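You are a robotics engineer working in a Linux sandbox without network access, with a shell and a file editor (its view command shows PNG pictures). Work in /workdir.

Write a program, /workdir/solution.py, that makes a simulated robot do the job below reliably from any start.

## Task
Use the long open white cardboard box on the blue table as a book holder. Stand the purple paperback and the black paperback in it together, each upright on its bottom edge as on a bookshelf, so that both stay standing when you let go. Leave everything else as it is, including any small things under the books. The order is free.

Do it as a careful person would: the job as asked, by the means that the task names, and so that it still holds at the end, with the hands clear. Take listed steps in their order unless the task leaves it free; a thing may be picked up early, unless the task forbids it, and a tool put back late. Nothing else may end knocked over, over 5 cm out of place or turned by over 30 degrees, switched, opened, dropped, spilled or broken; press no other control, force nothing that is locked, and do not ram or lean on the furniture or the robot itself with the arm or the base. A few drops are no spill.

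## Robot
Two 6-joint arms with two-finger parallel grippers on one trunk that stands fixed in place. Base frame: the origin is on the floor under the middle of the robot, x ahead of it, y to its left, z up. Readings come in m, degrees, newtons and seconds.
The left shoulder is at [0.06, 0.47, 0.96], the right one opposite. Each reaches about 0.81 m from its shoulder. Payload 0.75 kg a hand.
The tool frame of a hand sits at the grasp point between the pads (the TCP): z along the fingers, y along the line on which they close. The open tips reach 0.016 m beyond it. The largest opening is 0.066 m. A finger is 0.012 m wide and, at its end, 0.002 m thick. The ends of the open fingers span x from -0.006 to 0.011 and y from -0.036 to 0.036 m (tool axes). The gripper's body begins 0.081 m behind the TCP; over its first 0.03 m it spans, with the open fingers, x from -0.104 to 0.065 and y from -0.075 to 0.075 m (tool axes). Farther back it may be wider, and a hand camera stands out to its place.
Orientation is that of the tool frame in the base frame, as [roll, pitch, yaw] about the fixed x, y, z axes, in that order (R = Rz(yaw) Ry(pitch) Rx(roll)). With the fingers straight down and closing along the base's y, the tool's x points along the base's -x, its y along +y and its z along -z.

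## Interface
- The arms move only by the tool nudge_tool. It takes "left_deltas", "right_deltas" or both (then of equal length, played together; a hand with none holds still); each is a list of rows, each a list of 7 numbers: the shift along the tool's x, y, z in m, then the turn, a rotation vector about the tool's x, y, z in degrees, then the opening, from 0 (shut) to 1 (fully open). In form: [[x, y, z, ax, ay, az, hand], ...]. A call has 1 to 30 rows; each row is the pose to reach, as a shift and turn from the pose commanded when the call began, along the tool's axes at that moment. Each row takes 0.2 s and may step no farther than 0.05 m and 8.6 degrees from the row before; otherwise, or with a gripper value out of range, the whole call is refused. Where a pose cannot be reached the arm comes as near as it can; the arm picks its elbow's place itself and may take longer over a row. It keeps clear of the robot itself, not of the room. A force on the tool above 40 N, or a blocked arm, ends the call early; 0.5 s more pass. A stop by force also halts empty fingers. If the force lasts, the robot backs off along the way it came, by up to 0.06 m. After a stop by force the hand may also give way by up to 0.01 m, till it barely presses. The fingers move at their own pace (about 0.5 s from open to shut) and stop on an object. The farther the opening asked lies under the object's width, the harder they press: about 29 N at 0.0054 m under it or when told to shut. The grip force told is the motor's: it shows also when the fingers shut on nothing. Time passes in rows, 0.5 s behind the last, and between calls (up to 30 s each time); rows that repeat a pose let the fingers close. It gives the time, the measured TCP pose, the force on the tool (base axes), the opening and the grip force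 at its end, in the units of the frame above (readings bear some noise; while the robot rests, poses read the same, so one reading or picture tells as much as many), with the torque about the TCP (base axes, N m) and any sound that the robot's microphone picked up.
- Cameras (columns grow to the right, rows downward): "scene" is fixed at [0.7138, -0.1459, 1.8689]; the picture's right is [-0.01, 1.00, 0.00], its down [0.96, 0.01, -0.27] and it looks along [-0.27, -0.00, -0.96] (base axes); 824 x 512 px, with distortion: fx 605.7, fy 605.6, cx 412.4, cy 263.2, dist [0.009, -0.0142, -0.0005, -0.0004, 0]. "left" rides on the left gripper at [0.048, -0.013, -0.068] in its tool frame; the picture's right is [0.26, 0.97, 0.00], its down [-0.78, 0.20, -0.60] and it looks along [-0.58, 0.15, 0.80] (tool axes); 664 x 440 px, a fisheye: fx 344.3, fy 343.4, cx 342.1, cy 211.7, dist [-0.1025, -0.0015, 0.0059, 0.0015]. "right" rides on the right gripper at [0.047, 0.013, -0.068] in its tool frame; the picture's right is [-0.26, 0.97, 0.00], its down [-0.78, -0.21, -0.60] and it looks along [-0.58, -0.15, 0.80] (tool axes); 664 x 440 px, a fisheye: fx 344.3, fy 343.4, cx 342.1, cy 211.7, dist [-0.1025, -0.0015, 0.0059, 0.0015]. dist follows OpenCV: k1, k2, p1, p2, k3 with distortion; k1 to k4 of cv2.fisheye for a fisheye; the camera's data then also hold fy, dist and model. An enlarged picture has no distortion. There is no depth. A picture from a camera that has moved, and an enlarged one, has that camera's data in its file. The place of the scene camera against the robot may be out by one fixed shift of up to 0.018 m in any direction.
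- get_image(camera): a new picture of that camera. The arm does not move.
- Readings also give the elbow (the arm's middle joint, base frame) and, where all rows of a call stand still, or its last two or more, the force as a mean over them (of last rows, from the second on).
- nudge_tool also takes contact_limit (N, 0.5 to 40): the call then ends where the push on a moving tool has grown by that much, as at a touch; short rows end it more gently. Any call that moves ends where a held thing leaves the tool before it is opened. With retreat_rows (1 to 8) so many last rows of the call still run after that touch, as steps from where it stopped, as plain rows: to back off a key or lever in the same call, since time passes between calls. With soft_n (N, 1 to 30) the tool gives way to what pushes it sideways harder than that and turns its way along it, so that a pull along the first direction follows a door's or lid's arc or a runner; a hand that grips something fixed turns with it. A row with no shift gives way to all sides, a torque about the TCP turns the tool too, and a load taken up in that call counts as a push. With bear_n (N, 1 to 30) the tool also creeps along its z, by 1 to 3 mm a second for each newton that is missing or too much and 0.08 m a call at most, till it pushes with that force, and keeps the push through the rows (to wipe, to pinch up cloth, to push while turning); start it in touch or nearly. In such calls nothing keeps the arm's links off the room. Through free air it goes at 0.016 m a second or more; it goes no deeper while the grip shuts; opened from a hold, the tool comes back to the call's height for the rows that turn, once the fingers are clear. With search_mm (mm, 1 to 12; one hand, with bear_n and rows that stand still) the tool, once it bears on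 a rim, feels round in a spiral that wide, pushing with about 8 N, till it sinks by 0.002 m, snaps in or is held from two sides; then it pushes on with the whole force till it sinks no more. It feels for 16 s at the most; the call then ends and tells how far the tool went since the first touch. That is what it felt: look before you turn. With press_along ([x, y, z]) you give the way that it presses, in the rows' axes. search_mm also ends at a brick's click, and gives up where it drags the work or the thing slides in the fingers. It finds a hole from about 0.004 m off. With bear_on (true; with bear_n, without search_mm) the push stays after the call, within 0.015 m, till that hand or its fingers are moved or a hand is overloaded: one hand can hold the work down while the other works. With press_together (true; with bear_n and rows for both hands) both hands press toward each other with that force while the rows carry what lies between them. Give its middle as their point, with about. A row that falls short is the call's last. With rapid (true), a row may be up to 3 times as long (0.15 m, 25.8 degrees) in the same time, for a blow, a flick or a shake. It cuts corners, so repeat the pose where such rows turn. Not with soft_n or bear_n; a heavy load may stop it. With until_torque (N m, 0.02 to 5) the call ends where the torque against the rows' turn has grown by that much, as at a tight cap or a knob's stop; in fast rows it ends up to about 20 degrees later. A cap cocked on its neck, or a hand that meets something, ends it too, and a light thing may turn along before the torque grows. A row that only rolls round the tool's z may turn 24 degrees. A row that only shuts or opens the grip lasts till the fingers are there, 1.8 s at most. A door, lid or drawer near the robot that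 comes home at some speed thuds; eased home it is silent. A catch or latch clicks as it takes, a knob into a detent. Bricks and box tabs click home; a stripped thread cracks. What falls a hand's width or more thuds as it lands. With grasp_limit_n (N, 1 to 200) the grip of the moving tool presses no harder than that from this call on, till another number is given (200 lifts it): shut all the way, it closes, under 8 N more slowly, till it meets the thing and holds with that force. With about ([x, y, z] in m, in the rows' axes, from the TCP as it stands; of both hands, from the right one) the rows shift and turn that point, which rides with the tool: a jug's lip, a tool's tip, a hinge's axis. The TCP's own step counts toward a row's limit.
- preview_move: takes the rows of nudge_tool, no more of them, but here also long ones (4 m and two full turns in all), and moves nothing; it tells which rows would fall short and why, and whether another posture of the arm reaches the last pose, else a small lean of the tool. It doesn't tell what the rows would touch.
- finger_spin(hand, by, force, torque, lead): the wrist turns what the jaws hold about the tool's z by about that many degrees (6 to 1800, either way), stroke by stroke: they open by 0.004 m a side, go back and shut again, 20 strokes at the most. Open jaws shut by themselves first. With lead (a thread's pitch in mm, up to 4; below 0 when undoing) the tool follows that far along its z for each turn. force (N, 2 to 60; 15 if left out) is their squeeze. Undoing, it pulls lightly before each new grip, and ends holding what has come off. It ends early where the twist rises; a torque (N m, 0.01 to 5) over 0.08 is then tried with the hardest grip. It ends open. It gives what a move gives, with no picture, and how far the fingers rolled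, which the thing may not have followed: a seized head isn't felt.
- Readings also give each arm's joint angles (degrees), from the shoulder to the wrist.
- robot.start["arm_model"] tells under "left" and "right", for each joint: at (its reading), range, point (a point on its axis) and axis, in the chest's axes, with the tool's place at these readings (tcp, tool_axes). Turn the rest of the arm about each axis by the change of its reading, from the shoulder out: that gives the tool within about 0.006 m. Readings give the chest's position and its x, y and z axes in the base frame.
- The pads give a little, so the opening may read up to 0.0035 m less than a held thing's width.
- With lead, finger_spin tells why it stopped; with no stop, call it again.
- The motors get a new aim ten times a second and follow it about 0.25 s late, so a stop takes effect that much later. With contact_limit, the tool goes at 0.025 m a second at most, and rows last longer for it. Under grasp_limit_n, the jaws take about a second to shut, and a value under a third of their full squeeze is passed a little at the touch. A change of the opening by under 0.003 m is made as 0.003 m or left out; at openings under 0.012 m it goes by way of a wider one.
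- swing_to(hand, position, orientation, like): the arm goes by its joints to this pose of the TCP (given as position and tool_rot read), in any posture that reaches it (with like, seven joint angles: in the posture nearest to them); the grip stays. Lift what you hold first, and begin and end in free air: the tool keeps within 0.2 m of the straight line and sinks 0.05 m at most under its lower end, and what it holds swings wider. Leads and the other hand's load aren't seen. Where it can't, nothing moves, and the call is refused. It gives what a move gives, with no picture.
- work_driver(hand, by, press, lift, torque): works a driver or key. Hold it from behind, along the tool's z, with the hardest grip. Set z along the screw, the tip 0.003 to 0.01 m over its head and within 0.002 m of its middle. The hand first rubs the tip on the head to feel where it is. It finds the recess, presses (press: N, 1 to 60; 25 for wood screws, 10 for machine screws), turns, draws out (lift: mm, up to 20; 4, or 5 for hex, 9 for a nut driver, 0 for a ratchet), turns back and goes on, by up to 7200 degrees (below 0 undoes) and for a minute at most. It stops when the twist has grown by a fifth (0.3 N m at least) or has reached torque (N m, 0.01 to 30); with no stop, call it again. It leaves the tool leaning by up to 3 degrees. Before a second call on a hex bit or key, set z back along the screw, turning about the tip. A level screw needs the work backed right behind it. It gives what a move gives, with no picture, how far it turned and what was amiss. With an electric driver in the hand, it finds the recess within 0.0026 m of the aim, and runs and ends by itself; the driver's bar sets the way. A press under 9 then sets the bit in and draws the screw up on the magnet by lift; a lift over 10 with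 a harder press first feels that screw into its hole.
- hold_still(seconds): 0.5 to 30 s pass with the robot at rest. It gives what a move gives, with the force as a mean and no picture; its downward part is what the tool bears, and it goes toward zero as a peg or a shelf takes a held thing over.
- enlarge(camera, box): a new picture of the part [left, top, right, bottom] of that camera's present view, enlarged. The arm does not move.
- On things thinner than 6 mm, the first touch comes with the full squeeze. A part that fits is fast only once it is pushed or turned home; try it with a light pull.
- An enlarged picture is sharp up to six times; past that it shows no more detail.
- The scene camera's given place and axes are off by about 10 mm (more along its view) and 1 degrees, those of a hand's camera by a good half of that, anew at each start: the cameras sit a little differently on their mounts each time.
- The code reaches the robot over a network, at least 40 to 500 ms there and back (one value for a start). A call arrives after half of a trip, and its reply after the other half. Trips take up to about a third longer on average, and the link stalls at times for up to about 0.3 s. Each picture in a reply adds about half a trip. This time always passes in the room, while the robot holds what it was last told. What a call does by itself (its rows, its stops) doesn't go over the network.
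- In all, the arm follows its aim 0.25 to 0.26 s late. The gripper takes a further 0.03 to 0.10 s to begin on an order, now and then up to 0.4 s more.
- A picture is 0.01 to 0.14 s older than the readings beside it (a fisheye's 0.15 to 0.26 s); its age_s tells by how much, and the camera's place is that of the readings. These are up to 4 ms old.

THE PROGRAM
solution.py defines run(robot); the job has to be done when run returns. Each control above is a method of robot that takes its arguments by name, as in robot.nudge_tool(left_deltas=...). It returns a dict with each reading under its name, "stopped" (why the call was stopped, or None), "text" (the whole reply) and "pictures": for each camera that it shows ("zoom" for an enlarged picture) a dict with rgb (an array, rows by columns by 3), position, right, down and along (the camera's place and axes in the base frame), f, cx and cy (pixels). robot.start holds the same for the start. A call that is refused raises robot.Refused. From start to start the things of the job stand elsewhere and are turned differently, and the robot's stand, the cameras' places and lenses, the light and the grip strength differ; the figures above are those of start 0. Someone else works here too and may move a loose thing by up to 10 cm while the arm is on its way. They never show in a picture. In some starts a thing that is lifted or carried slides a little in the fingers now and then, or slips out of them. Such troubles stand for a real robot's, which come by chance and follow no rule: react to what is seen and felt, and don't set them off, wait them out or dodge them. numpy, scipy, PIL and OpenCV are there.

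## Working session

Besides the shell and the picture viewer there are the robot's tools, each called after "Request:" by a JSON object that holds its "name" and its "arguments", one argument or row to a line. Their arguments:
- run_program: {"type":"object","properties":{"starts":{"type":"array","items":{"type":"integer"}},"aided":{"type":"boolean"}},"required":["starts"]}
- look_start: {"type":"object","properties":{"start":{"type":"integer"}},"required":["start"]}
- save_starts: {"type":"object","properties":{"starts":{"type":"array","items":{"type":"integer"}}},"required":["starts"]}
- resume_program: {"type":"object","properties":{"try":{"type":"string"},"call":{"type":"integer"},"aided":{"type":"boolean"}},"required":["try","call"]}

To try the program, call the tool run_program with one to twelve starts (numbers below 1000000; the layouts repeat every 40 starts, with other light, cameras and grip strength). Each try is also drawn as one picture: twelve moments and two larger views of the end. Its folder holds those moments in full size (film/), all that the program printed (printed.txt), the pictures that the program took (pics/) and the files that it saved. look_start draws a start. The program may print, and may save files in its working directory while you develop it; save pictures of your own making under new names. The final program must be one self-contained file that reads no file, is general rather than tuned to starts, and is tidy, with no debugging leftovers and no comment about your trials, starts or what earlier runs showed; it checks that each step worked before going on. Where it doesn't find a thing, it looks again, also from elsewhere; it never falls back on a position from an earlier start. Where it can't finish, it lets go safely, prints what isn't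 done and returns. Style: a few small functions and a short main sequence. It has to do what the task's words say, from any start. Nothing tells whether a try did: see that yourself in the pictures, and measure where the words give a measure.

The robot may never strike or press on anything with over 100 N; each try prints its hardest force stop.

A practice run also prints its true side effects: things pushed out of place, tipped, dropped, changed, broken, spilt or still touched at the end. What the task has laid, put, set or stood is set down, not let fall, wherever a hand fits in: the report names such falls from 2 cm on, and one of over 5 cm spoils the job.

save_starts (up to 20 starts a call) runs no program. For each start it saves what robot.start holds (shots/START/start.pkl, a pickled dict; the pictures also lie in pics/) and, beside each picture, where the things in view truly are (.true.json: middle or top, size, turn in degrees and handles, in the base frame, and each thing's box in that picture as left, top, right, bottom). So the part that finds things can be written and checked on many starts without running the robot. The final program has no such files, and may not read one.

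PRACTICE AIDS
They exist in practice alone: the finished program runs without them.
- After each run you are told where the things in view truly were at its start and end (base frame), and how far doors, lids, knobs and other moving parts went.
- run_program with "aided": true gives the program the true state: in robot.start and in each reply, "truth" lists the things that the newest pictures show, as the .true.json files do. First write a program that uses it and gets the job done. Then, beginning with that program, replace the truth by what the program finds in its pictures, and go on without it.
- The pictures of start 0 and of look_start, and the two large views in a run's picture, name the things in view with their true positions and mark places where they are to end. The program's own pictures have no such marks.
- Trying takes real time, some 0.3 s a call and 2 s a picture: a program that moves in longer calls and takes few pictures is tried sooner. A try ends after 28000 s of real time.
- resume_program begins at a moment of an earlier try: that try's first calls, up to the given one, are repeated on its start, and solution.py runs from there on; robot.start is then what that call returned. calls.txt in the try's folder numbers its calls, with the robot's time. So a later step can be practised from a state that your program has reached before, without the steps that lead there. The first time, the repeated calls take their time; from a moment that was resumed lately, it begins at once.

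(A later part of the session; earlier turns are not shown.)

Request:
{"name": "run_program", "arguments": {
  "starts": [120,121,125,126,127,132,135,137,141,145,146,159]
}}

```text
start 120: the program ran to its end; ended at 242 s after 160 calls; force stops 0; side effects: none; picture: runs/033_start120/film.png
truly, at the start (base frame, m): paperback middle [0.551, -0.188, 0.799], turned 88.0 degrees; tissue box middle [0.527, 0.01, 0.756], turned 96.0 degrees; paperback middle [0.55, 0.307, 0.799], turned 88.0 degrees; power bank middle [0.55, 0.3, 0.746], turned -180.0 degrees; wallet middle [0.55, 0.3, 0.729], turned 180.0 degrees
truly, at the end (base frame, m): paperback middle [0.506, -0.001, 0.812], turned 6.0 degrees; tissue box middle [0.527, 0.01, 0.756], turned 96.0 degrees; paperback middle [0.554, 0.028, 0.812], turned 5.0 degrees
truly, parts that move: lid inner wheel turns from 0 (shut) to 360 (open) degrees: 0 at the start, 0 to 0 on the way, 0 at the end; lid inner castor turns from 0 (shut) to 360 (open) degrees: 1.9 at the start, 1.9 to 1.9 on the way, 1.9 at the end; back right wheel turns from 0 (shut) to 360 (open) degrees: 0 at the start, 0 to 0 on the way, 0 at the end; back right castor turns from 0 (shut) to 360 (open) degrees: -2.2 at the start, -2.2 to -2.2 on the way, -2.2 at the end; lid outer wheel turns from 0 (shut) to 360 (open) degrees: -0 at the start, -0 to -0 on the way, -0 at the end; back left wheel turns from 0 (shut) to 360 (open) degrees: -0 at the start, -0 to -0 on the way, -0 at the end; back left castor turns from 0 (shut) to 360 (open) degrees: 2.2 at the start, 2.2 to 2.2 on the way, 2.2 at the end
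The purple book stands in the box.
The black book stands in the box.

start 121: the program ran to its end; ended at 293 s after 197 calls; force stops 0; side effects: none; picture: runs/033_start121/film.png
truly, at the start (base frame, m): paperback middle [0.601, -0.238, 0.799], turned 88.0 degrees; tissue box middle [0.593, 0.099, 0.756], turned 0.0 degrees; paperback middle [0.6, 0.257, 0.799], turned 88.0 degrees; power bank middle [0.6, 0.25, 0.746], turned -180.0 degrees; wallet middle [0.6, 0.25, 0.729], turned 180.0 degrees
truly, at the end (base frame, m): paperback middle [0.592, 0.065, 0.812], turned 91.0 degrees; tissue box middle [0.593, 0.099, 0.756], turned 0.0 degrees; paperback middle [0.619, 0.125, 0.812], turned 91.0 degrees
truly, parts that move: lid inner wheel turns from 0 (shut) to 360 (open) degrees: 0 at the start, 0 to 0 on the way, 0 at the end; lid inner castor turns from 0 (shut) to 360 (open) degrees: 1.9 at the start, 1.9 to 1.9 on the way, 1.9 at the end; back right wheel turns from 0 (shut) to 360 (open) degrees: 0 at the start, 0 to 0 on the way, 0 at the end; back right castor turns from 0 (shut) to 360 (open) degrees: -2.2 at the start, -2.2 to -2.2 on the way, -2.2 at the end; back left wheel turns from 0 (shut) to 360 (open) degrees: -0 at the start, -0 to -0 on the way, -0 at the end; back left castor turns from 0 (shut) to 360 (open) degrees: 2.2 at the start, 2.2 to 2.2 on the way, 2.2 at the end
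The purple book stands in the box.
The black book stands in the box.

start 125: the program ran to its end; ended at 305 s after 180 calls; force stops 0; side effects: none; picture: runs/033_start125/film.png
truly, at the start (base frame, m): paperback middle [0.501, -0.238, 0.799], turned 88.0 degrees; tissue box middle [0.533, 0.008, 0.756], turned 135.0 degrees; paperback middle [0.5, 0.257, 0.799], turned 88.0 degrees; soap box middle [0.5, -0.25, 0.737], turned 180.0 degrees; soap box middle [0.5, 0.25, 0.771], turned 180.0 degrees; power bank middle [0.5, 0.25, 0.746], turned -180.0 degrees; wallet middle [0.5, 0.25, 0.729], turned 180.0 degrees
truly, at the end (base frame, m): paperback middle [0.517, -0.01, 0.812], turned 44.0 degrees; tissue box middle [0.533, 0.008, 0.756], turned 135.0 degrees; paperback middle [0.575, 0.006, 0.812], turned 44.0 degrees
truly, parts that move: back right wheel turns from 0 (shut) to 360 (open) degrees: 0 at the start, 0 to 0 on the way, 0 at the end; back right castor turns from 0 (shut) to 360 (open) degrees: -2.2 at the start, -2.2 to -2.2 on the way, -2.2 at the end; lid inner wheel turns from 0 (shut) to 360 (open) degrees: 0 at the start, 0 to 0 on the way, 0 at the end; lid inner castor turns from 0 (shut) to 360 (open) degrees: 1.9 at the start, 1.9 to 1.9 on the way, 1.9 at the end; back left wheel turns from 0 (shut) to 360 (open) degrees: -0 at the start, -0 to -0 on the way, -0 at the end; back left castor turns from 0 (shut) to 360 (open) degrees: 2.2 at the start, 2.2 to 2.2 on the way, 2.2 at the end; grey lint roller roll turns from 0 (shut) to 360 (open) degrees: -0.7 at the start, -0.7 to -0.7 on the way, -0.7 at the end
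The purple book stands in the box.
The black book stands in the box.

start 126: the program ran to its end; ended at 247 s after 143 calls; force stops 0; side effects: none; picture: runs/033_start126/film.png
truly, at the start (base frame, m): paperback middle [0.551, -0.238, 0.799], turned 88.0 degrees; tissue box middle [0.521, -0.003, 0.756], turned 9.0 degrees; paperback middle [0.55, 0.257, 0.799], turned 88.0 degrees; power bank middle [0.55, 0.25, 0.746], turned -180.0 degrees; wallet middle [0.55, 0.25, 0.729], turned 180.0 degrees; back left wheel middle [0.728, 0.199, 0.754], turned to -0.0 degrees (shut 0.0, open 360.0)
truly, at the end (base frame, m): paperback middle [0.544, -0.02, 0.812], turned -79.0 degrees; tissue box middle [0.521, -0.003, 0.756], turned 9.0 degrees; paperback middle [0.508, 0.026, 0.812], turned 100.0 degrees
truly, parts that move: back left wheel turns from 0 (shut) to 360 (open) degrees: -0 at the start, -0 to -0 on the way, -0 at the end; back right wheel turns from 0 (shut) to 360 (open) degrees: 0 at the start, 0 to 0 on the way, 0 at the end; back right castor turns from 0 (shut) to 360 (open) degrees: -2.2 at the start, -2.2 to -2.2 on the way, -2.2 at the end; back left castor turns from 0 (shut) to 360 (open) degrees: 2.2 at the start, 2.2 to 2.2 on the way, 2.2 at the end; lid inner wheel turns from 0 (shut) to 360 (open) degrees: 0 at the start, 0 to 0 on the way, 0 at the end
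The purple book stands in the box.
The black book stands in the box.

start 127: the program ran to its end; ended at 285 s after 186 calls; force stops 0; side effects: none; picture: runs/033_start127/film.png
truly, at the start (base frame, m): paperback middle [0.501, -0.288, 0.799], turned 88.0 degrees; tissue box middle [0.516, -0.154, 0.756], turned 178.0 degrees; paperback middle [0.5, 0.207, 0.799], turned 88.0 degrees; soap box middle [0.5, -0.3, 0.737], turned 180.0 degrees; soap box middle [0.5, 0.2, 0.771], turned 180.0 degrees; power bank middle [0.5, 0.2, 0.746], turned -180.0 degrees; wallet middle [0.5, 0.2, 0.729], turned 180.0 degrees
truly, at the end (base frame, m): paperback middle [0.512, -0.13, 0.812], turned -91.0 degrees; tissue box middle [0.516, -0.154, 0.756], turned 178.0 degrees; paperback middle [0.535, -0.179, 0.812], turned -91.0 degrees
truly, parts that move: back left wheel turns from 0 (shut) to 360 (open) degrees: -0 at the start, -0 to -0 on the way, -0 at the end; lid inner wheel turns from 0 (shut) to 360 (open) degrees: 0 at the start, 0 to 0 on the way, 0 at the end; lid inner castor turns from 0 (shut) to 360 (open) degrees: 1.9 at the start, 1.9 to 1.9 on the way, 1.9 at the end; back right wheel turns from 0 (shut) to 360 (open) degrees: 0 at the start, 0 to 0 on the way, 0 at the end; back right castor turns from 0 (shut) to 360 (open) degrees: -2.2 at the start, -2.2 to -2.2 on the way, -2.2 at the end; lid outer wheel turns from 0 (shut) to 360 (open) degrees: -0 at the start, -0 to -0 on the way, -0 at the end; back left castor turns from 0 (shut) to 360 (open) degrees: 2.2 at the start, 2.2 to 2.2 on the way, 2.2 at the end
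The purple book stands in the box.
The black book stands in the box.

start 132: the program ran to its end; ended at 309 s after 194 calls; force stops 0; side effects: none; picture: runs/033_start132/film.png
truly, at the start (base frame, m): paperback middle [0.551, -0.238, 0.799], turned 88.0 degrees; tissue box middle [0.487, 0.1, 0.756], turned 178.0 degrees; paperback middle [0.55, 0.257, 0.799], turned 88.0 degrees; soap box middle [0.55, -0.25, 0.737], turned 180.0 degrees; soap box middle [0.55, 0.25, 0.771], turned 180.0 degrees; power bank middle [0.55, 0.25, 0.746], turned -180.0 degrees; wallet middle [0.55, 0.25, 0.729], turned 180.0 degrees
truly, at the end (base frame, m): paperback middle [0.514, 0.107, 0.812], turned 86.0 degrees; tissue box middle [0.487, 0.1, 0.756], turned 178.0 degrees; paperback middle [0.474, 0.068, 0.812], turned 86.0 degrees
truly, parts that move: back left wheel turns from 0 (shut) to 360 (open) degrees: -0 at the start, -0 to -0 on the way, -0 at the end; back left castor turns from 0 (shut) to 360 (open) degrees: 2.2 at the start, 2.2 to 2.2 on the way, 2.2 at the end; back right wheel turns from 0 (shut) to 360 (open) degrees: 0 at the start, 0 to 0 on the way, 0 at the end; back right castor turns from 0 (shut) to 360 (open) degrees: -2.2 at the start, -2.2 to -2.2 on the way, -2.2 at the end; lid inner wheel turns from 0 (shut) to 360 (open) degrees: 0 at the start, 0 to 0 on the way, 0 at the end; lid inner castor turns from 0 (shut) to 360 (open) degrees: 1.9 at the start, 1.9 to 1.9 on the way, 1.9 at the end
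The purple book stands in the box.
The black book stands in the box.

start 135: the program ran to its end; ended at 319 s after 220 calls; force stops 0; side effects: none; picture: runs/033_start135/film.png
truly, at the start (base frame, m): paperback middle [0.551, -0.189, 0.799], turned 110.0 degrees; tissue box middle [0.541, -0.006, 0.756], turned 108.0 degrees; paperback middle [0.55, 0.307, 0.799], turned 88.0 degrees; soap box middle [0.55, -0.2, 0.737], turned -180.0 degrees; soap box middle [0.55, 0.3, 0.771], turned 180.0 degrees; power bank middle [0.55, 0.3, 0.746], turned -180.0 degrees; wallet middle [0.55, 0.3, 0.729], turned 180.0 degrees
truly, at the end (base frame, m): paperback middle [0.587, -0.023, 0.812], turned 19.0 degrees; tissue box middle [0.541, -0.006, 0.756], turned 108.0 degrees; paperback middle [0.526, -0.001, 0.812], turned 13.0 degrees
truly, parts that move: back left wheel turns from 0 (shut) to 360 (open) degrees: -0 at the start, -0 to -0 on the way, -0 at the end; back left castor turns from 0 (shut) to 360 (open) degrees: 2.2 at the start, 2.2 to 2.2 on the way, 2.2 at the end; back right wheel turns from 0 (shut) to 360 (open) degrees: 0 at the start, 0 to 0 on the way, 0 at the end; back right castor turns from 0 (shut) to 360 (open) degrees: -2.2 at the start, -2.2 to -2.2 on the way, -2.2 at the end; lid inner wheel turns from 0 (shut) to 360 (open) degrees: 0 at the start, 0 to 0 on the way, 0 at the end; lid inner castor turns from 0 (shut) to 360 (open) degrees: 1.9 at the start, 1.9 to 1.9 on the way, 1.9 at the end
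Trouble: the left hand's camera does not show the purple book where it should be.
The purple book stands in the box.
The black book stands in the box.

start 137: the program ran to its end; ended at 299 s after 209 calls; force stops 0; side effects: none; picture: runs/033_start137/film.png
truly, at the start (base frame, m): paperback middle [0.551, -0.239, 0.802], turned -93.0 degrees; tissue box middle [0.598, -0.079, 0.756], turned -94.0 degrees; paperback middle [0.55, 0.257, 0.799], turned 88.0 degrees; power bank middle [0.55, 0.25, 0.746], turned -180.0 degrees; wallet middle [0.55, 0.25, 0.729], turned 180.0 degrees
truly, at the end (base frame, m): paperback middle [0.577, -0.11, 0.812], turned -4.0 degrees; tissue box middle [0.598, -0.079, 0.756], turned -94.0 degrees; paperback middle [0.627, -0.08, 0.812], turned -4.0 degrees
truly, parts that move: back left wheel turns from 0 (shut) to 360 (open) degrees: -0 at the start, -0 to -0 on the way, -0 at the end; lid inner wheel turns from 0 (shut) to 360 (open) degrees: 0 at the start, 0 to 0 on the way, 0 at the end; lid inner castor turns from 0 (shut) to 360 (open) degrees: 1.9 at the start, 1.9 to 1.9 on the way, 1.9 at the end; back right wheel turns from 0 (shut) to 360 (open) degrees: 0 at the start, 0 to 0 on the way, 0 at the end; back right castor turns from 0 (shut) to 360 (open) degrees: -2.2 at the start, -2.2 to -2.2 on the way, -2.2 at the end; lid outer wheel turns from 0 (shut) to 360 (open) degrees: -0 at the start, -0 to -0 on the way, -0 at the end; back left castor turns from 0 (shut) to 360 (open) degrees: 2.2 at the start, 2.2 to 2.2 on the way, 2.2 at the end; grey lint roller roll turns from 0 (shut) to 360 (open) degrees: -0.7 at the start, -0.7 to -0.7 on the way, -0.7 at the end
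The purple book stands in the box.
The black book stands in the box.

start 141: the program ran to its end; ended at 493 s after 340 calls; force stops 28, the hardest at 63 N; side effects: suitcase was pushed out of place; olive shorts was pushed out of place; paperback is still touched; picture: runs/033_start141/film.png
truly, at the start (base frame, m): paperback middle [0.601, -0.288, 0.799], turned 88.0 degrees; tissue box middle [0.539, -0.067, 0.756], turned -47.0 degrees; paperback middle [0.6, 0.207, 0.799], turned 88.0 degrees; soap box middle [0.6, 0.2, 0.771], turned 180.0 degrees; power bank middle [0.6, 0.2, 0.746], turned -180.0 degrees; wallet middle [0.6, 0.2, 0.729], turned 180.0 degrees
truly, at the end (base frame, m): paperback middle [0.75, 0.087, 0.802], turned -39.0 degrees; tissue box middle [0.539, -0.067, 0.756], turned -47.0 degrees; paperback middle [0.544, -0.118, 0.812], turned 42.0 degrees; soap box middle [0.6, 0.2, 0.771], turned -180.0 degrees; power bank middle [0.6, 0.2, 0.746], turned -180.0 degrees; wallet middle [0.6, 0.2, 0.729], turned -180.0 degrees; back left wheel middle [0.889, 0.136, 0.755], turned to 143.2 degrees (shut 0.0, open 360.0); back left castor middle [0.91, 0.128, 0.754], turned to -3.5 degrees (shut 0.0, open 360.0); back right wheel middle [0.849, 0.429, 0.753], turned to -0.0 degrees (shut 0.0, open 360.0); back right castor middle [0.867, 0.442, 0.754], turned to -3.1 degrees (shut 0.0, open 360.0); grey lint roller roll middle [1.068, -0.063, 0.748], turned to -0.7 degrees (shut 0.0, open 360.0); lid inner castor middle [0.855, 0.531, 0.754], turned to 3.5 degrees (shut 0.0, open 360.0); lid inner wheel middle [0.834, 0.538, 0.753], turned to 0.0 degrees (shut 0.0, open 360.0)
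truly, parts that move: lid inner wheel turns from 0 (shut) to 360 (open) degrees: 0 at the start, 0 to 0 on the way, 0 at the end; lid inner castor turns from 0 (shut) to 360 (open) degrees: 1.9 at the start, 1.9 to 3.5 on the way, 3.5 at the end; back right wheel turns from 0 (shut) to 360 (open) degrees: 0 at the start, 0 to 0 on the way, -0 at the end; back right castor turns from 0 (shut) to 360 (open) degrees: -2.2 at the start, -3.1 to -2.2 on the way, -3.1 at the end; back left wheel turns from 0 (shut) to 360 (open) degrees: -0 at the start, -21.7 to 145.6 on the way, 143.2 at the end; back left castor turns from 0 (shut) to 360 (open) degrees: 2.2 at the start, -3.5 to 41.6 on the way, -3.5 at the end; grey lint roller roll turns from 0 (shut) to 360 (open) degrees: -0.7 at the start, -0.7 to -0.7 on the way, -0.7 at the end
ot to be seen at the box.
Trouble: the left arm stopped: stopped (left hand): the force on the tool passed its limit at 43 N (the readings are from after the stop); the commanded pose is now the measured one.
Trouble: the left arm stopped: stopped (left hand): the force on the tool passed its limit at 46 N (the readings are from after the stop); the commanded pose is now the measured one.
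Trouble: the left arm stopped: stopped (left hand): the force on the tool passed its limit at 44 N (the readings are from after the stop); the commanded pose is now the measured one.
Trouble: the left arm stopped: stopped (left hand): the force on the tool passed its limit at 48 N (the readings are from after the stop); the commanded pose is now the measured one.
Trouble: the left arm stopped: stopped (left hand): the force on the tool passed its limit at 52 N (the readings are from after the stop); the commanded pose is now the measured one.
Trouble: the left arm stopped: stopped (left hand): the force on the tool passed its limit at 40 N (the readings are from after the stop); the commanded pose is now the measured one.
Trouble: the left arm stopped: stopped (left hand): the force on the tool passed its limit at 43 N (the readings are from after the stop); the commanded pose is now the measured one.
Trouble: the left arm stopped: stopped (left hand): the force on the tool passed its limit at 48 N (the readings are from after the stop); the commanded pose is now the measured one.
Trouble: the left arm stopped: stopped (left hand): the force on the tool passed its limit at 48 N (the readings are from after the stop); the commanded pose is now the measured one.
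Trouble: the left arm stopped: stopped (left hand): the force on the tool passed its limit at 46 N (the readings are from after the stop); the commanded pose is now the measured one.
Trouble: the left arm stopped: stopped (left hand): the force on the tool passed its limit at 40 N (the readings are from after the stop); the commanded pose is now the measured one.
Trouble: the left arm stopped: stopped (left hand): the force on the tool passed its limit at 40 N (the readings are from after the stop); the commanded pose is now the measured one.
Trouble: the left arm stopped: stopped (left hand): the force on the tool passed its limit at 48 N (the readings are from after the stop); the commanded pose is now the measured one.
Not done: the purple book does not stand upright in the box.
The black book stands in the box.

start 145: the program ran to its end; ended at 273 s after 167 calls; force stops 0; side effects: none; picture: runs/033_start145/film.png
truly, at the start (base frame, m): paperback middle [0.501, -0.188, 0.799], turned 88.0 degrees; tissue box middle [0.469, 0.024, 0.756], turned 16.0 degrees; paperback middle [0.5, 0.307, 0.799], turned 88.0 degrees; power bank middle [0.5, 0.3, 0.746], turned -180.0 degrees; wallet middle [0.5, 0.3, 0.729], turned -180.0 degrees
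truly, at the end (base frame, m): paperback middle [0.474, -0.008, 0.812], turned -75.0 degrees; tissue box middle [0.469, 0.024, 0.756], turned 16.0 degrees; paperback middle [0.483, 0.052, 0.812], turned 106.0 degrees
truly, parts that move: back right wheel turns from 0 (shut) to 360 (open) degrees: 0 at the start, 0 to 0 on the way, 0 at the end; back right castor turns from 0 (shut) to 360 (open) degrees: -2.2 at the start, -2.2 to -2.2 on the way, -2.2 at the end; lid inner wheel turns from 0 (shut) to 360 (open) degrees: 0 at the start, 0 to 0 on the way, 0 at the end; lid inner castor turns from 0 (shut) to 360 (open) degrees: 1.9 at the start, 1.9 to 1.9 on the way, 1.9 at the end; back left wheel turns from 0 (shut) to 360 (open) degrees: -0 at the start, -0 to -0 on the way, -0 at the end; back left castor turns from 0 (shut) to 360 (open) degrees: 2.2 at the start, 2.2 to 2.2 on the way, 2.2 at the end
Trouble: the book is not to be seen at the box.
The purple book stands in the box.
The black book stands in the box.

start 146: the program ran to its end; ended at 304 s after 187 calls; force stops 0; side effects: none; picture: runs/033_start146/film.png
truly, at the start (base frame, m): paperback middle [0.501, -0.288, 0.799], turned 88.0 degrees; tissue box middle [0.503, -0.078, 0.756], turned 39.0 degrees; paperback middle [0.5, 0.207, 0.799], turned 88.0 degrees; power bank middle [0.5, 0.2, 0.746], turned -180.0 degrees; soap box middle [0.5, -0.3, 0.737], turned 180.0 degrees; wallet middle [0.5, 0.2, 0.729], turned 180.0 degrees
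truly, at the end (base frame, m): paperback middle [0.542, -0.092, 0.812], turned -51.0 degrees; tissue box middle [0.503, -0.078, 0.756], turned 39.0 degrees; paperback middle [0.488, -0.087, 0.812], turned -55.0 degrees
truly, parts that move: back left wheel turns from 0 (shut) to 360 (open) degrees: -0 at the start, -0 to -0 on the way, -0 at the end; back left castor turns from 0 (shut) to 360 (open) degrees: 2.2 at the start, 2.2 to 2.2 on the way, 2.2 at the end; back right wheel turns from 0 (shut) to 360 (open) degrees: 0 at the start, 0 to 0 on the way, 0 at the end; back right castor turns from 0 (shut) to 360 (open) degrees: -2.2 at the start, -2.2 to -2.2 on the way, -2.2 at the end; lid inner wheel turns from 0 (shut) to 360 (open) degrees: 0 at the start, 0 to 0 on the way, 0 at the end; lid inner castor turns from 0 (shut) to 360 (open) degrees: 1.9 at the start, 1.9 to 1.9 on the way, 1.9 at the end
The purple book stands in the box.
The black book stands in the box.

start 159: the program ran to its end; ended at 277 s after 194 calls; force stops 0; side effects: none; picture: runs/033_start159/film.png
truly, at the start (base frame, m): paperback middle [0.601, -0.238, 0.799], turned 88.0 degrees; tissue box middle [0.602, -0.02, 0.756], turned 119.0 degrees; paperback middle [0.6, 0.257, 0.799], turned 88.0 degrees; power bank middle [0.6, 0.25, 0.746], turned -180.0 degrees; wallet middle [0.6, 0.25, 0.729], turned 180.0 degrees
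truly, at the end (base frame, m): paperback middle [0.639, -0.019, 0.812], turned 29.0 degrees; tissue box middle [0.602, -0.02, 0.756], turned 119.0 degrees; paperback middle [0.587, -0.022, 0.812], turned 28.0 degrees
truly, parts that move: back left wheel turns from 0 (shut) to 360 (open) degrees: -0 at the start, -0 to -0 on the way, -0 at the end; back right wheel turns from 0 (shut) to 360 (open) degrees: 0 at the start, 0 to 0 on the way, 0 at the end; back left castor turns from 0 (shut) to 360 (open) degrees: 2.2 at the start, 2.2 to 2.2 on the way, 2.2 at the end; lid inner wheel turns from 0 (shut) to 360 (open) degrees: 0 at the start, 0 to 0 on the way, 0 at the end
The purple book stands in the box.
The black book stands in the box.
```

```bash
cd /workdir/runs/033_start141; head -8 printed.txt | cut -c1-170; ls pics | grep png | tr '\n' ' ' | sed 's/.png//g' | cut -c1-1200; echo; sed -n '150,250p' calls.txt | awk '{print $1":"$2"s:"substr($4,1,3)}' | tr '\n' ' '; echo; sed -n 200p calls.txt | cut -c1-300
```

```text
Trouble: the book has caught on something.
Trouble: the book is not to be seen at the box.
Trouble: the left arm stopped: stopped (left hand): the force on the tool passed its limit at 43 N (the readings are from after the stop); the commanded pose is now the m
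Trouble: the left arm stopped: stopped (left hand): the force on the tool passed its limit at 46 N (the readings are from after the stop); the commanded pose is now the m
Trouble: the left arm stopped: stopped (left hand): the force on the tool passed its limit at 44 N (the readings are from after the stop); the commanded pose is now the m
Trouble: the left arm stopped: stopped (left hand): the force on the tool passed its limit at 48 N (the readings are from after the stop); the commanded pose is now the m
Trouble: the left arm stopped: stopped (left hand): the force on the tool passed its limit at 52 N (the readings are from after the stop); the commanded pose is now the m
Trouble: the left arm stopped: stopped (left hand): the force on the tool passed its limit at 40 N (the readings are from after the stop); the commanded pose is now the m
000_left 000_right 000_scene 004_left 008_right 009_scene 010_scene 011_scene 012_scene 018_left 024_left 028_left 030_left 033_left 038_scene 043_zoom 044_right 051_right 052_zoom 056_right 057_zoom 062_right 063_zoom 068_right 069_zoom 074_right 075_zoom 080_right 081_zoom 085_right 087_zoom 090_right 091_zoom 095_right 096_zoom 099_right 100_zoom 116_zoom 121_scene 125_zoom 126_right 133_right 134_zoom 139_right 140_zoom 144_right 145_zoom 150_right 151_zoom 155_right 156_zoom 161_right 162_zoom 166_right 167_zoom 170_right 171_zoom 173_right 174_zoom 180_right 181_zoom 186_right 187_zoom 191_right 192_zoom 197_right 198_zoom 204_right 205_zoom 216_scene 217_zoom 218_scene 223_right 229_right 231_right 233_right 244_left 249_left 253_left 256_left 260_left 263_left 277_scene 278_zoom 282_zoom 283_right 289_right 290_zoom 294_right 295_zoom 298_right 299_zoom 

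150:206.8s:nud 151:210.6s:nud 152:214.3s:nud 153:218.0s:nud 154:218.2s:get 155:218.6s:enl 156:221.0s:nud 157:222.2s:nud 158:223.3s:nud 159:223.5s:get 160:223.8s:enl 161:226.5s:nud 162:227.4s:nud 163:228.5s:nud 164:228.7s:get 165:229.0s:enl 166:234.3s:nud 167:238.0s:nud 168:241.7s:nud 169:241.9s:get 170:242.2s:enl 171:247.6s:nud 172:249.9s:nud 173:251.3s:nud 174:253.4s:nud 175:253.6s:get 176:253.9s:enl 177:257.1s:swi 178:258.6s:swi 179:260.0s:swi 180:261.5s:swi 181:263.0s:swi 182:264.4s:swi 183:265.7s:swi 184:267.0s:swi 185:268.4s:swi 186:268.6s:get 187:270.6s:enl 188:271.4s:get 189:274.6s:swi 190:276.2s:swi 191:277.8s:swi 192:279.3s:swi 193:279.6s:get 194:283.4s:swi 195:284.7s:swi 196:286.2s:nud 197:287.1s:nud 198:287.3s:get 199:290.7s:nud 200:290.9s:get 201:293.6s:nud 202:293.8s:get 203:296.8s:nud 204:299.3s:nud 205:301.1s:swi 206:302.4s:swi 207:303.3s:nud 208:304.4s:nud 209:305.3s:nud 210:306.8s:swi 211:308.4s:swi 212:308.6s:get 213:312.5s:swi 214:314.0s:swi 215:315.3s:nud 216:316.4s:nud 217:316.6s:get 218:320.0s:nud 219:320.9s:nud 220:321.1s:get 221:323.8s:nud 222:324.7s:nud 223:324.9s:get 224:326.8s:nud 225:327.9s:nud 226:328.9s:nud 227:329.0s:get 228:330.7s:nud 229:331.7s:nud 230:331.9s:get 231:335.0s:nud 232:337.9s:nud 233:341.0s:nud 234:342.7s:nud 235:344.2s:swi 236:345.8s:swi 237:347.3s:swi 238:348.8s:swi 239:350.3s:swi 240:351.8s:swi 241:353.2s:swi 242:354.7s:swi 243:354.9s:get 244:356.9s:enl 245:358.9s:swi 246:360.2s:swi 247:361.4s:swi 248:361.6s:enl 249:362.4s:get 250:365.6s:swi 
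200 290.9 s get_image
```

View /workdir/runs/033_start141/film.png

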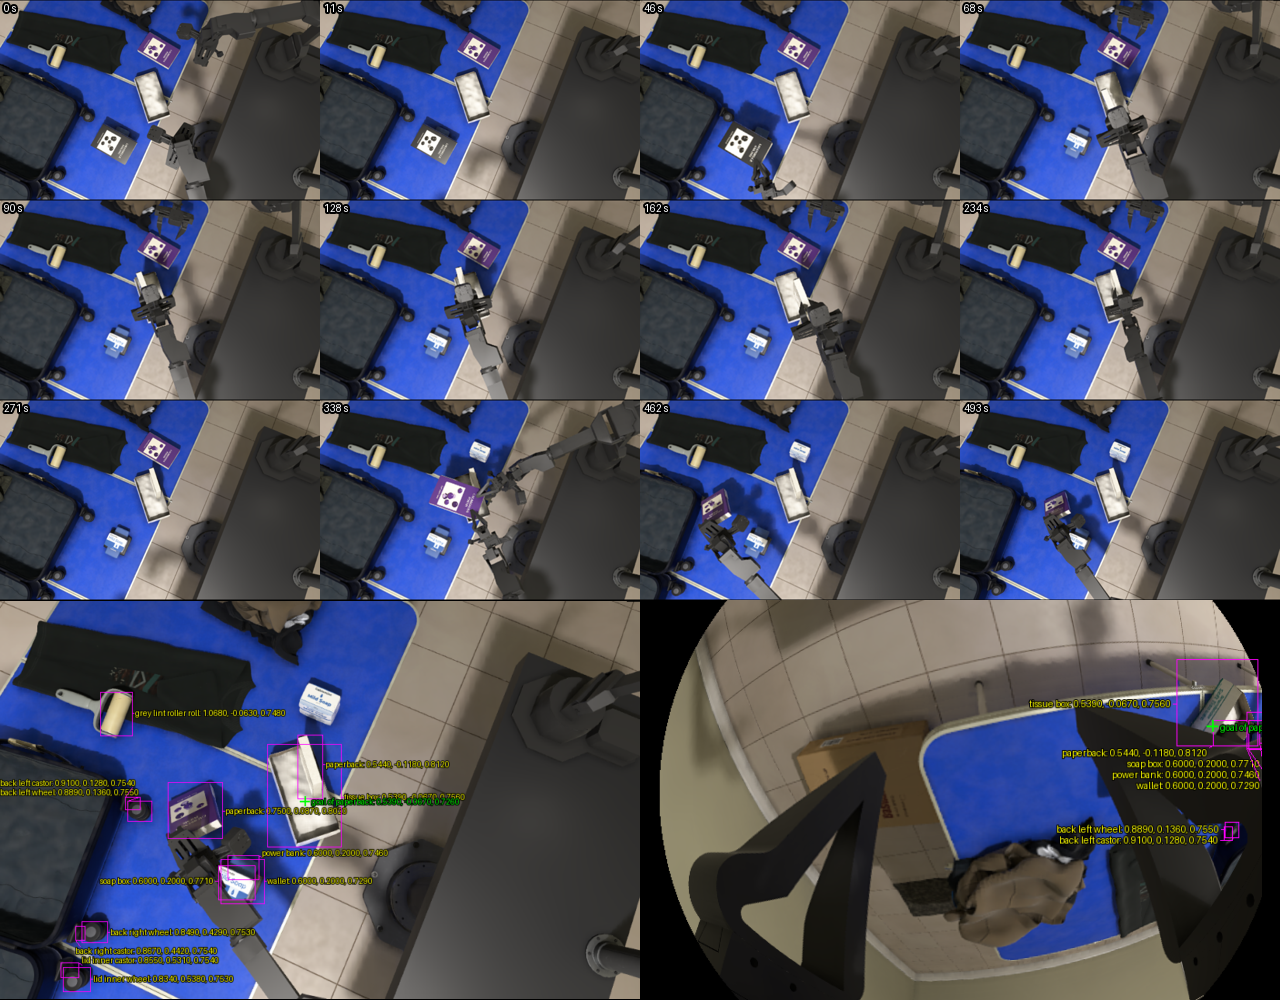

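```bash
cd /workdir; cat runs/033_start141/printed.txt | cut -c1-220 | head -70; sed -n 225,300p runs/033_start141/calls.txt | cut -c1-200
```

```text
Trouble: the book has caught on something.
Trouble: the book is not to be seen at the box.
Trouble: the left arm stopped: stopped (left hand): the force on the tool passed its limit at 43 N (the readings are from after the stop); the commanded pose is now the measured one.
Trouble: the left arm stopped: stopped (left hand): the force on the tool passed its limit at 46 N (the readings are from after the stop); the commanded pose is now the measured one.
Trouble: the left arm stopped: stopped (left hand): the force on the tool passed its limit at 44 N (the readings are from after the stop); the commanded pose is now the measured one.
Trouble: the left arm stopped: stopped (left hand): the force on the tool passed its limit at 48 N (the readings are from after the stop); the commanded pose is now the measured one.
Trouble: the left arm stopped: stopped (left hand): the force on the tool passed its limit at 52 N (the readings are from after the stop); the commanded pose is now the measured one.
Trouble: the left arm stopped: stopped (left hand): the force on the tool passed its limit at 40 N (the readings are from after the stop); the commanded pose is now the measured one.
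Trouble: the left arm stopped: stopped (left hand): the force on the tool passed its limit at 43 N (the readings are from after the stop); the commanded pose is now the measured one.
Trouble: the left arm stopped: stopped (left hand): the force on the tool passed its limit at 48 N (the readings are from after the stop); the commanded pose is now the measured one.
Trouble: the left arm stopped: stopped (left hand): the force on the tool passed its limit at 48 N (the readings are from after the stop); the commanded pose is now the measured one.
Trouble: the left arm stopped: stopped (left hand): the force on the tool passed its limit at 46 N (the readings are from after the stop); the commanded pose is now the measured one.
Trouble: the left arm stopped: stopped (left hand): the force on the tool passed its limit at 40 N (the readings are from after the stop); the commanded pose is now the measured one.
Trouble: the left arm stopped: stopped (left hand): the force on the tool passed its limit at 40 N (the readings are from after the stop); the commanded pose is now the measured one.
Trouble: the left arm stopped: stopped (left hand): the force on the tool passed its limit at 48 N (the readings are from after the stop); the commanded pose is now the measured one.
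Not done: the purple book does not stand upright in the box.
The black book stands in the box.
225 327.9 s nudge_tool
226 328.9 s nudge_tool
227 329.0 s get_image
228 330.7 s nudge_tool
229 331.7 s nudge_tool
230 331.9 s get_image
231 335.0 s nudge_tool
232 337.9 s nudge_tool
233 341.0 s nudge_tool
234 342.7 s nudge_tool
235 344.2 s swing_to
236 345.8 s swing_to
237 347.3 s swing_to
238 348.8 s swing_to
239 350.3 s swing_to
240 351.8 s swing_to
241 353.2 s swing_to
242 354.7 s swing_to
243 354.9 s get_image
244 356.9 s enlarge
245 358.9 s swing_to
246 360.2 s swing_to
247 361.4 s swing_to
248 361.6 s enlarge
249 362.4 s get_image
250 365.6 s swing_to
251 367.1 s swing_to
252 368.6 s swing_to
253 370.1 s swing_to
254 371.5 s nudge_tool
255 371.7 s get_image
256 372.0 s enlarge
257 375.3 s nudge_tool
258 376.4 s nudge_tool
259 376.6 s get_image
260 376.9 s enlarge
261 381.3 s nudge_tool
262 382.4 s nudge_tool
263 382.6 s get_image
264 382.9 s enlarge
265 385.1 s nudge_tool
266 387.6 s nudge_tool
267 390.0 s nudge_tool
268 391.1 s nudge_tool
269 392.6 s nudge_tool
270 393.9 s nudge_tool
271 395.2 s swing_to
272 396.5 s swing_to
273 397.8 s swing_to
274 399.8 s swing_to
275 401.1 s swing_to
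276 403.0 s nudge_tool
277 403.9 s nudge_tool
278 405.4 s nudge_tool
279 406.8 s swing_to
280 408.1 s swing_to
281 409.4 s nudge_tool
282 410.3 s nudge_tool
283 411.8 s nudge_tool
284 413.3 s swing_to
285 414.6 s swing_to
286 416.4 s nudge_tool
287 417.3 s nudge_tool
288 419.0 s nudge_tool
289 420.4 s swing_to
290 421.7 s swing_to
291 423.6 s nudge_tool
292 424.5 s nudge_tool
293 426.2 s nudge_tool
294 427.6 s swing_to
295 428.9 s swing_to
296 430.8 s nudge_tool
297 431.7 s nudge_tool
298 433.5 s nudge_tool
299 434.8 s swing_to
300 436.4 s swing_to
```

```bash
cd /workdir/dev; cat p3_arm.py
```

```text
# ---------------------------------------------------------------- the arms

class Trouble(Exception):
    """A step that did not work."""


def block(low, high):
    return np.array(list(itertools.product(*zip(low, high))), float)


def fingers(width):
    """Corners of both fingers, in the tool frame, at that opening."""
    one = np.vstack([block((-0.006, 0.001, 0.017), (0.01, 0.006, 0.017)),
                     block((-0.033, 0.008, -0.08), (0.028, 0.04, -0.055))])
    return [(one + (0, width / 2, 0)) * (1, sign, 1) for sign in (1, -1)]


PALM = [block((-0.03, -0.075, -0.125), (0.025, 0.075, -0.081)), block((-0.115, -0.022, -0.135), (-0.02, 0.022, -0.08)),
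        block((0.02, -0.025, -0.1), (0.062, 0.025, -0.056)), block((-0.03, -0.03, -0.24), (0.03, 0.03, -0.125))]
BOOK_CORNERS = block(-BOOK / 2, BOOK / 2)
BOX_CORNERS = block(BOX * (-0.5, -0.5, 0), BOX * (0.5, 0.5, 1))


def hand_parts(tool, width):
    return [place(tool, part) for part in PALM + fingers(width)]


def filled(parts):
    """The corners of convex parts and the points midway between them."""
    return np.unique(np.vstack([((p[:, None] + p) / 2).reshape(-1, 3) for p in parts]).round(3), axis=0)


HAND_POINTS = filled([*PALM, block((-0.006, -0.04, -0.06), (0.011, 0.04, 0.016))])


def between(start, end, step=0.02, angle=4.0):
    """Poses on the straight way from start to end, without the start."""
    distance, turn = apart(start, end)
    shares = np.linspace(0, 1, 1 + int(np.ceil(max(distance / step, turn / angle, 1))))[1:]
    change = inv(start) @ end
    return moved(start, np.outer(shares, [*change[:3, 3], *turn_of(change)]))


class Arm:
    """One arm: its readings, its kinematics and its moves."""

    LINKS, BEND = (0.3059, 0.3, 0.1997), 11.31
    LOW, HIGH = np.array([[-175, -104, 2, -175, -105, -175], [175, 70, 178, 175, 126, 175]])

    def __init__(self, robot, side, readings):
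        self.robot, self.side, self.readings = robot, side, readings
        self.sign = 1 if side == "left" else -1
        self.shoulder = np.array([0.06, 0.47 * self.sign, 0.96])
        self.mirror = np.array([-self.sign, 1, 1, -self.sign, 1, -self.sign])
        self.opening, self.mounting, self.camera = 1.0, np.eye(4), None
        self.load, self.slant, self.held, self.since = None, SLANTS[0], None, 0

    @property
    def tool(self):
        turn = Rotation.from_euler("xyz", self.readings[self.side + "_tool_rot"], degrees=True)
        return pose(self.readings[self.side + "_position"], turn.as_rotvec(degrees=True))

    @property
    def joints(self):
        return np.delete(self.readings[self.side + "_joint angles"], 2)

    @property
    def width(self):
        return self.readings[self.side + "_gripper_width"]

    def points(self, joints):
        """Points on the hand, the forearm and the held book for each row of joint angles."""
        tools, elbows = self.forward(joints)
        local = np.vstack([HAND_POINTS, place(self.held, filled([BOOK_CORNERS]))]) if self.load else HAND_POINTS
        wrists = tools[:, :3, 3] - self.LINKS[2] * tools[:, :3, 2]
        return np.concatenate([place(tools, local), np.linspace(elbows, wrists, 8, axis=1)], 1)

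    def parts(self):
        """The hand, the forearm and the held book as convex parts."""
        forearm = self.points(self.joints)[0, -8:, None] + block((-0.04,) * 3, (0.04,) * 3)
        book = [place(self.tool @ self.held, BOOK_CORNERS)] if self.load else []
        return [*hand_parts(self.tool, self.width), forearm.reshape(-1, 3), *book]

    def forward(self, joints):
        """The tool's pose and the elbow's place for each row of joint angles."""
        q = np.atleast_2d(joints) * self.mirror
        upper = Rotation.from_euler("ZY", q[:, :2] + (0, self.BEND), degrees=True)
        fore = Rotation.from_euler("ZY", np.column_stack([q[:, 0], q[:, 1] + q[:, 2]]), degrees=True)
        hand = fore * Rotation.from_euler("ZYZ", q[:, 3:], degrees=True)
        elbows = self.shoulder + upper.apply(self.LINKS[0] * UP)
        tools = np.tile(np.eye(4), (len(q), 1, 1))
        tools[:, :3, :3] = hand.as_matrix()
        tools[:, :3, 3] = elbows + fore.apply(self.LINKS[1] * UP) + hand.apply(self.LINKS[2] * UP)
        return tools, elbows

    def inverse(self, tools, flip):
        """Joint angles for each tool pose, with the wrist bent one way or the other."""
        upper, fore, hand = self.LINKS
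        x, y, z = (tools[:, :3, 3] - hand * tools[:, :3, 2] - self.shoulder).T
        elbow = np.arccos(np.clip((x * x + y * y + z * z - upper ** 2 - fore ** 2) / (2 * upper * fore), -1, 1))
        lean = np.arctan2(np.hypot(x, y), z) - np.arctan2(fore * np.sin(elbow), upper + fore * np.cos(elbow))
        waist = np.arctan2(y, x)
        m = Rotation.from_euler("ZY", np.column_stack([waist, lean + elbow])).inv().as_matrix() @ tools[:, :3, :3]
        wrist = (np.arctan2(flip * m[:, 1, 2], flip * m[:, 0, 2]), flip * np.arccos(np.clip(m[:, 2, 2], -1, 1)),
                 np.arctan2(flip * m[:, 2, 1], -flip * m[:, 2, 0]))
        angles = np.degrees(np.column_stack([waist, lean, elbow, *wrist]))
        return (angles + (0, -self.BEND, self.BEND, 0, 0, 0)) * self.mirror

    def postures(self, stations):
        """Both ways to pass straight through these poses: the strain and the first joint angles.

        The strain grows toward the joints' limits, full stretch and a straight wrist; 1 is as much as is safe.
        """
        tools = np.concatenate([stations[:1], *map(between, stations, stations[1:])])
        for flip in (1, -1):
            q = self.inverse(tools, flip)
            room = np.minimum(q - self.LOW, self.HIGH - q).min()
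            jump = np.abs(np.diff(q, axis=0)).max(initial=0)
            elbow, wrist = q[:, 2].min(), np.abs(q[:, 4]).min()
            yield max(0, (75 - elbow) / 36, (25 - room) / 20, jump / 40, (25 - wrist) / 20), q[0]

    def posture(self, stations, like=None):
        """The strain and first joint angles of the way that is easy and near to the given angles."""
        like = self.joints if like is None else like
        return min(self.postures(stations), key=lambda way: way[0] ** 4 + np.abs(way[1] - like).sum() / 1500)

    def view(self):
        """A new picture of the hand's camera."""
        view = View(self.robot.get_image(camera=self.side)["pictures"][self.side], self.mounting)
        for finger in fingers(self.width):
            view.hide(place(self.tool, finger))
        return view

    def calibrate(self):
        """Find how the hand's camera sits on its mount from where it shows the open fingers."""
        view = View(self.robot.get_image(camera=self.side)["pictures"][self.side])
        tool, share, _ = fit(view, FINGERS_SHAPE, self.tool, doubt_of(0.005, 0.3), 2.5)
        if share > 0.5:
            self.mounting = inv(view.camera) @ self.tool @ inv(tool) @ view.camera
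        self.camera = inv(self.tool) @ view.camera @ self.mounting

    def call(self, control, **arguments):
        """Run one control of the robot; a stop is a Trouble."""
        reply = getattr(self.robot, control)(**arguments)
        self.readings.update(reply)
        if reply["stopped"]:
            raise Trouble(f"the {self.side} arm stopped: {reply['stopped']}")

    def regardless(self):
        """A context in which a failed move is passed over."""
        return contextlib.suppress(Trouble, self.robot.Refused)

    def shift(self, target, step=0.02):
        """Move straight by as much as the target lies from the tool."""
        start = self.tool
        way = between(start, target, step)
        for first in range(0, len(way), 30):
            steps = inv(way[first - 1] if first else start) @ way[first:first + 30]
            rows = [[*s[:3, 3].tolist(), *turn_of(s).tolist(), self.opening] for s in steps]
            self.call("nudge_tool", **{self.side + "_deltas": rows})

    def go(self, target, step=0.02, tries=6):
        """Move straight to the target, and again for what the soft joints fell short.

        Near full stretch the joints' friction alone can read as a force, so one stop is borne.
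        """
        stops = 0
        for _ in range(tries):
            try:
                self.shift(target, step)
            except Trouble:
                stops += 1
                if stops > 1:
                    raise
            distance, angle = apart(self.tool, target)
            if distance < 0.0025 and angle < 0.8:
                return

    def lower(self, seconds):
        """Creep straight down for that long, or till what is held rests on something."""
        self.call("nudge_tool", bear_n=3, press_along=(-UP @ self.tool[:3, :3]).tolist(),
                  **{self.side + "_deltas": [[0, 0, 0, 0, 0, 0, self.opening]] * round(5 * seconds)})

    def set_down(self):
        """Lower till the tool sinks no farther."""
        for _ in range(4):
            height = self.tool[2, 3]
            self.lower(3)
            if height - self.tool[2, 3] < 0.006:
                return

    def set_fingers(self, opening, rows=3):
        openings = np.linspace(self.opening, opening, rows + 1)[1:].tolist()
        self.opening = opening
        self.call("nudge_tool", **{self.side + "_deltas": [[0, 0, 0, 0, 0, 0, o] for o in [*openings, opening]]})

    def grips(self):
        return abs(self.width - BOOK[2]) < 0.005

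    def check_grip(self):
        if not self.grips():
            raise Trouble(f"the {self.side} hand does not hold the book")

    def let_go(self, distance=0.08):
        """Open the fingers slowly and draw them back along themselves."""
        self.set_fingers(max(self.opening, 0.8), 8)
        self.load, self.slant = None, SLANTS[0]
        self.go(backed(self.tool, distance), 0.01, 1)
        self.set_fingers(1.0, 1)

    def swing(self, joints):
        tool = self.forward(joints)[0][0]
        self.call("swing_to", hand=self.side, position=tool[:3, 3].tolist(), like=np.insert(joints, 2, 0).tolist(),
                  orientation=Rotation.from_matrix(tool[:3, :3]).as_euler("xyz", degrees=True).tolist())

    def travel(self, stations, obstacles, like=None):
        """Swing through free air to the first of these poses, in a posture that suits them all."""
        goal = self.posture(stations, like)[1]
        if np.abs(goal - self.joints).max() < 5:
            return
        for step in (35, 20, 12, 8):
            way = self.route(self.joints, goal, cKDTree(obstacles))
            gone = np.append(0, np.abs(np.diff(way, axis=0)).max(1).cumsum())
            with contextlib.suppress(self.robot.Refused):
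                for mark in np.linspace(0, gone[-1], 2 + int(gone[-1] / step))[1:]:
                    self.swing(np.array([np.interp(mark, gone, angles) for angles in way.T]))
                return
        raise Trouble(f"the {self.side} arm cannot swing to its place")

    def lever(self, joints):
        """For each row of joint angles, the lever with which the held book's weight turns it between the pads."""
        if not self.load:
            return np.zeros(len(joints))
        tools = self.forward(joints)[0]
        return np.abs(tools[:, 2, :3] @ np.cross(self.held[:3, 3] - 0.008 * UP, (0, 1, 0)))

    def rooms(self, joints, obstacles):
        """For each row of joint angles, the room to spare below, from the trunk, the obstacles and the arm itself."""
        points = self.points(joints)
        hand, book, forearm = np.split(points, [len(HAND_POINTS), -8], axis=1)
        links = np.hstack([np.linspace(self.shoulder, forearm[:, 0], 8, axis=1), forearm])
        rooms = [points[..., 2] - FREE_AIR, np.hstack([hand, book])[..., 0] - TRUNK,
                 obstacles.query(points, distance_upper_bound=0.1)[0] - 0.07,
                 np.linalg.norm(book[:, :, None] - links[:, None], axis=-1).min(2) - 0.12]
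        return np.stack([room.min(1, initial=0.03) for room in rooms], -1)

    def crowding(self, ways, obstacles):
        """For each way, by how much it lacks room, beyond what its ends do."""
        room = self.rooms(ways.reshape(-1, 6), obstacles).reshape(*ways.shape[:2], -1).swapaxes(0, 1)
        return np.maximum(0, np.minimum(0, np.linspace(room[0], room[-1], len(room))) - 0.005 - room).max((0, 2))

    def route(self, start, goal, obstacles):
        """A short way in joint angles that stays high and clear, and on which a held book hangs well."""
        line = np.linspace(start, goal, 21)
        low, high = np.minimum(line, self.LOW + (10, 10, 35, 10, 10, 10)), np.maximum(line, self.HIGH - 10)
        waves, best = np.sin(np.outer(np.linspace(0, np.pi, len(line)), (1, 2))), np.zeros((2, 6))
        for spread in (0, 1, 0.7, 0.5, 0.3, 0.2):
            sizes = np.linspace(0, spread, 100 if spread else 1)[:, None, None]
            bends = best + sizes * RANDOM.normal(size=(len(sizes), 2, 6)) * np.outer((1, 0.5), (15, 25, 25, 45, 40, 45))
            ways = np.clip(line + waves @ bends, low, high)
            crowding = self.crowding(ways, obstacles)
            twist = np.maximum(0, self.lever(ways.reshape(-1, 6)).reshape(ways.shape[:2]).max(1) - 0.03)
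            lengths = np.linalg.norm(np.diff(ways, axis=1) * (2, 2, 2, 1, 1, 1), axis=2).sum(1)
            choice = np.argmin(lengths / 1e4 + twist + 10 * crowding + (crowding > 0))
            best = bends[choice]
            if not spread and crowding[0] == twist[0] == 0:
                break
        if crowding[choice] > 0:
            raise Trouble(f"no free way for the {self.side} arm")
        return ways[choice]
```

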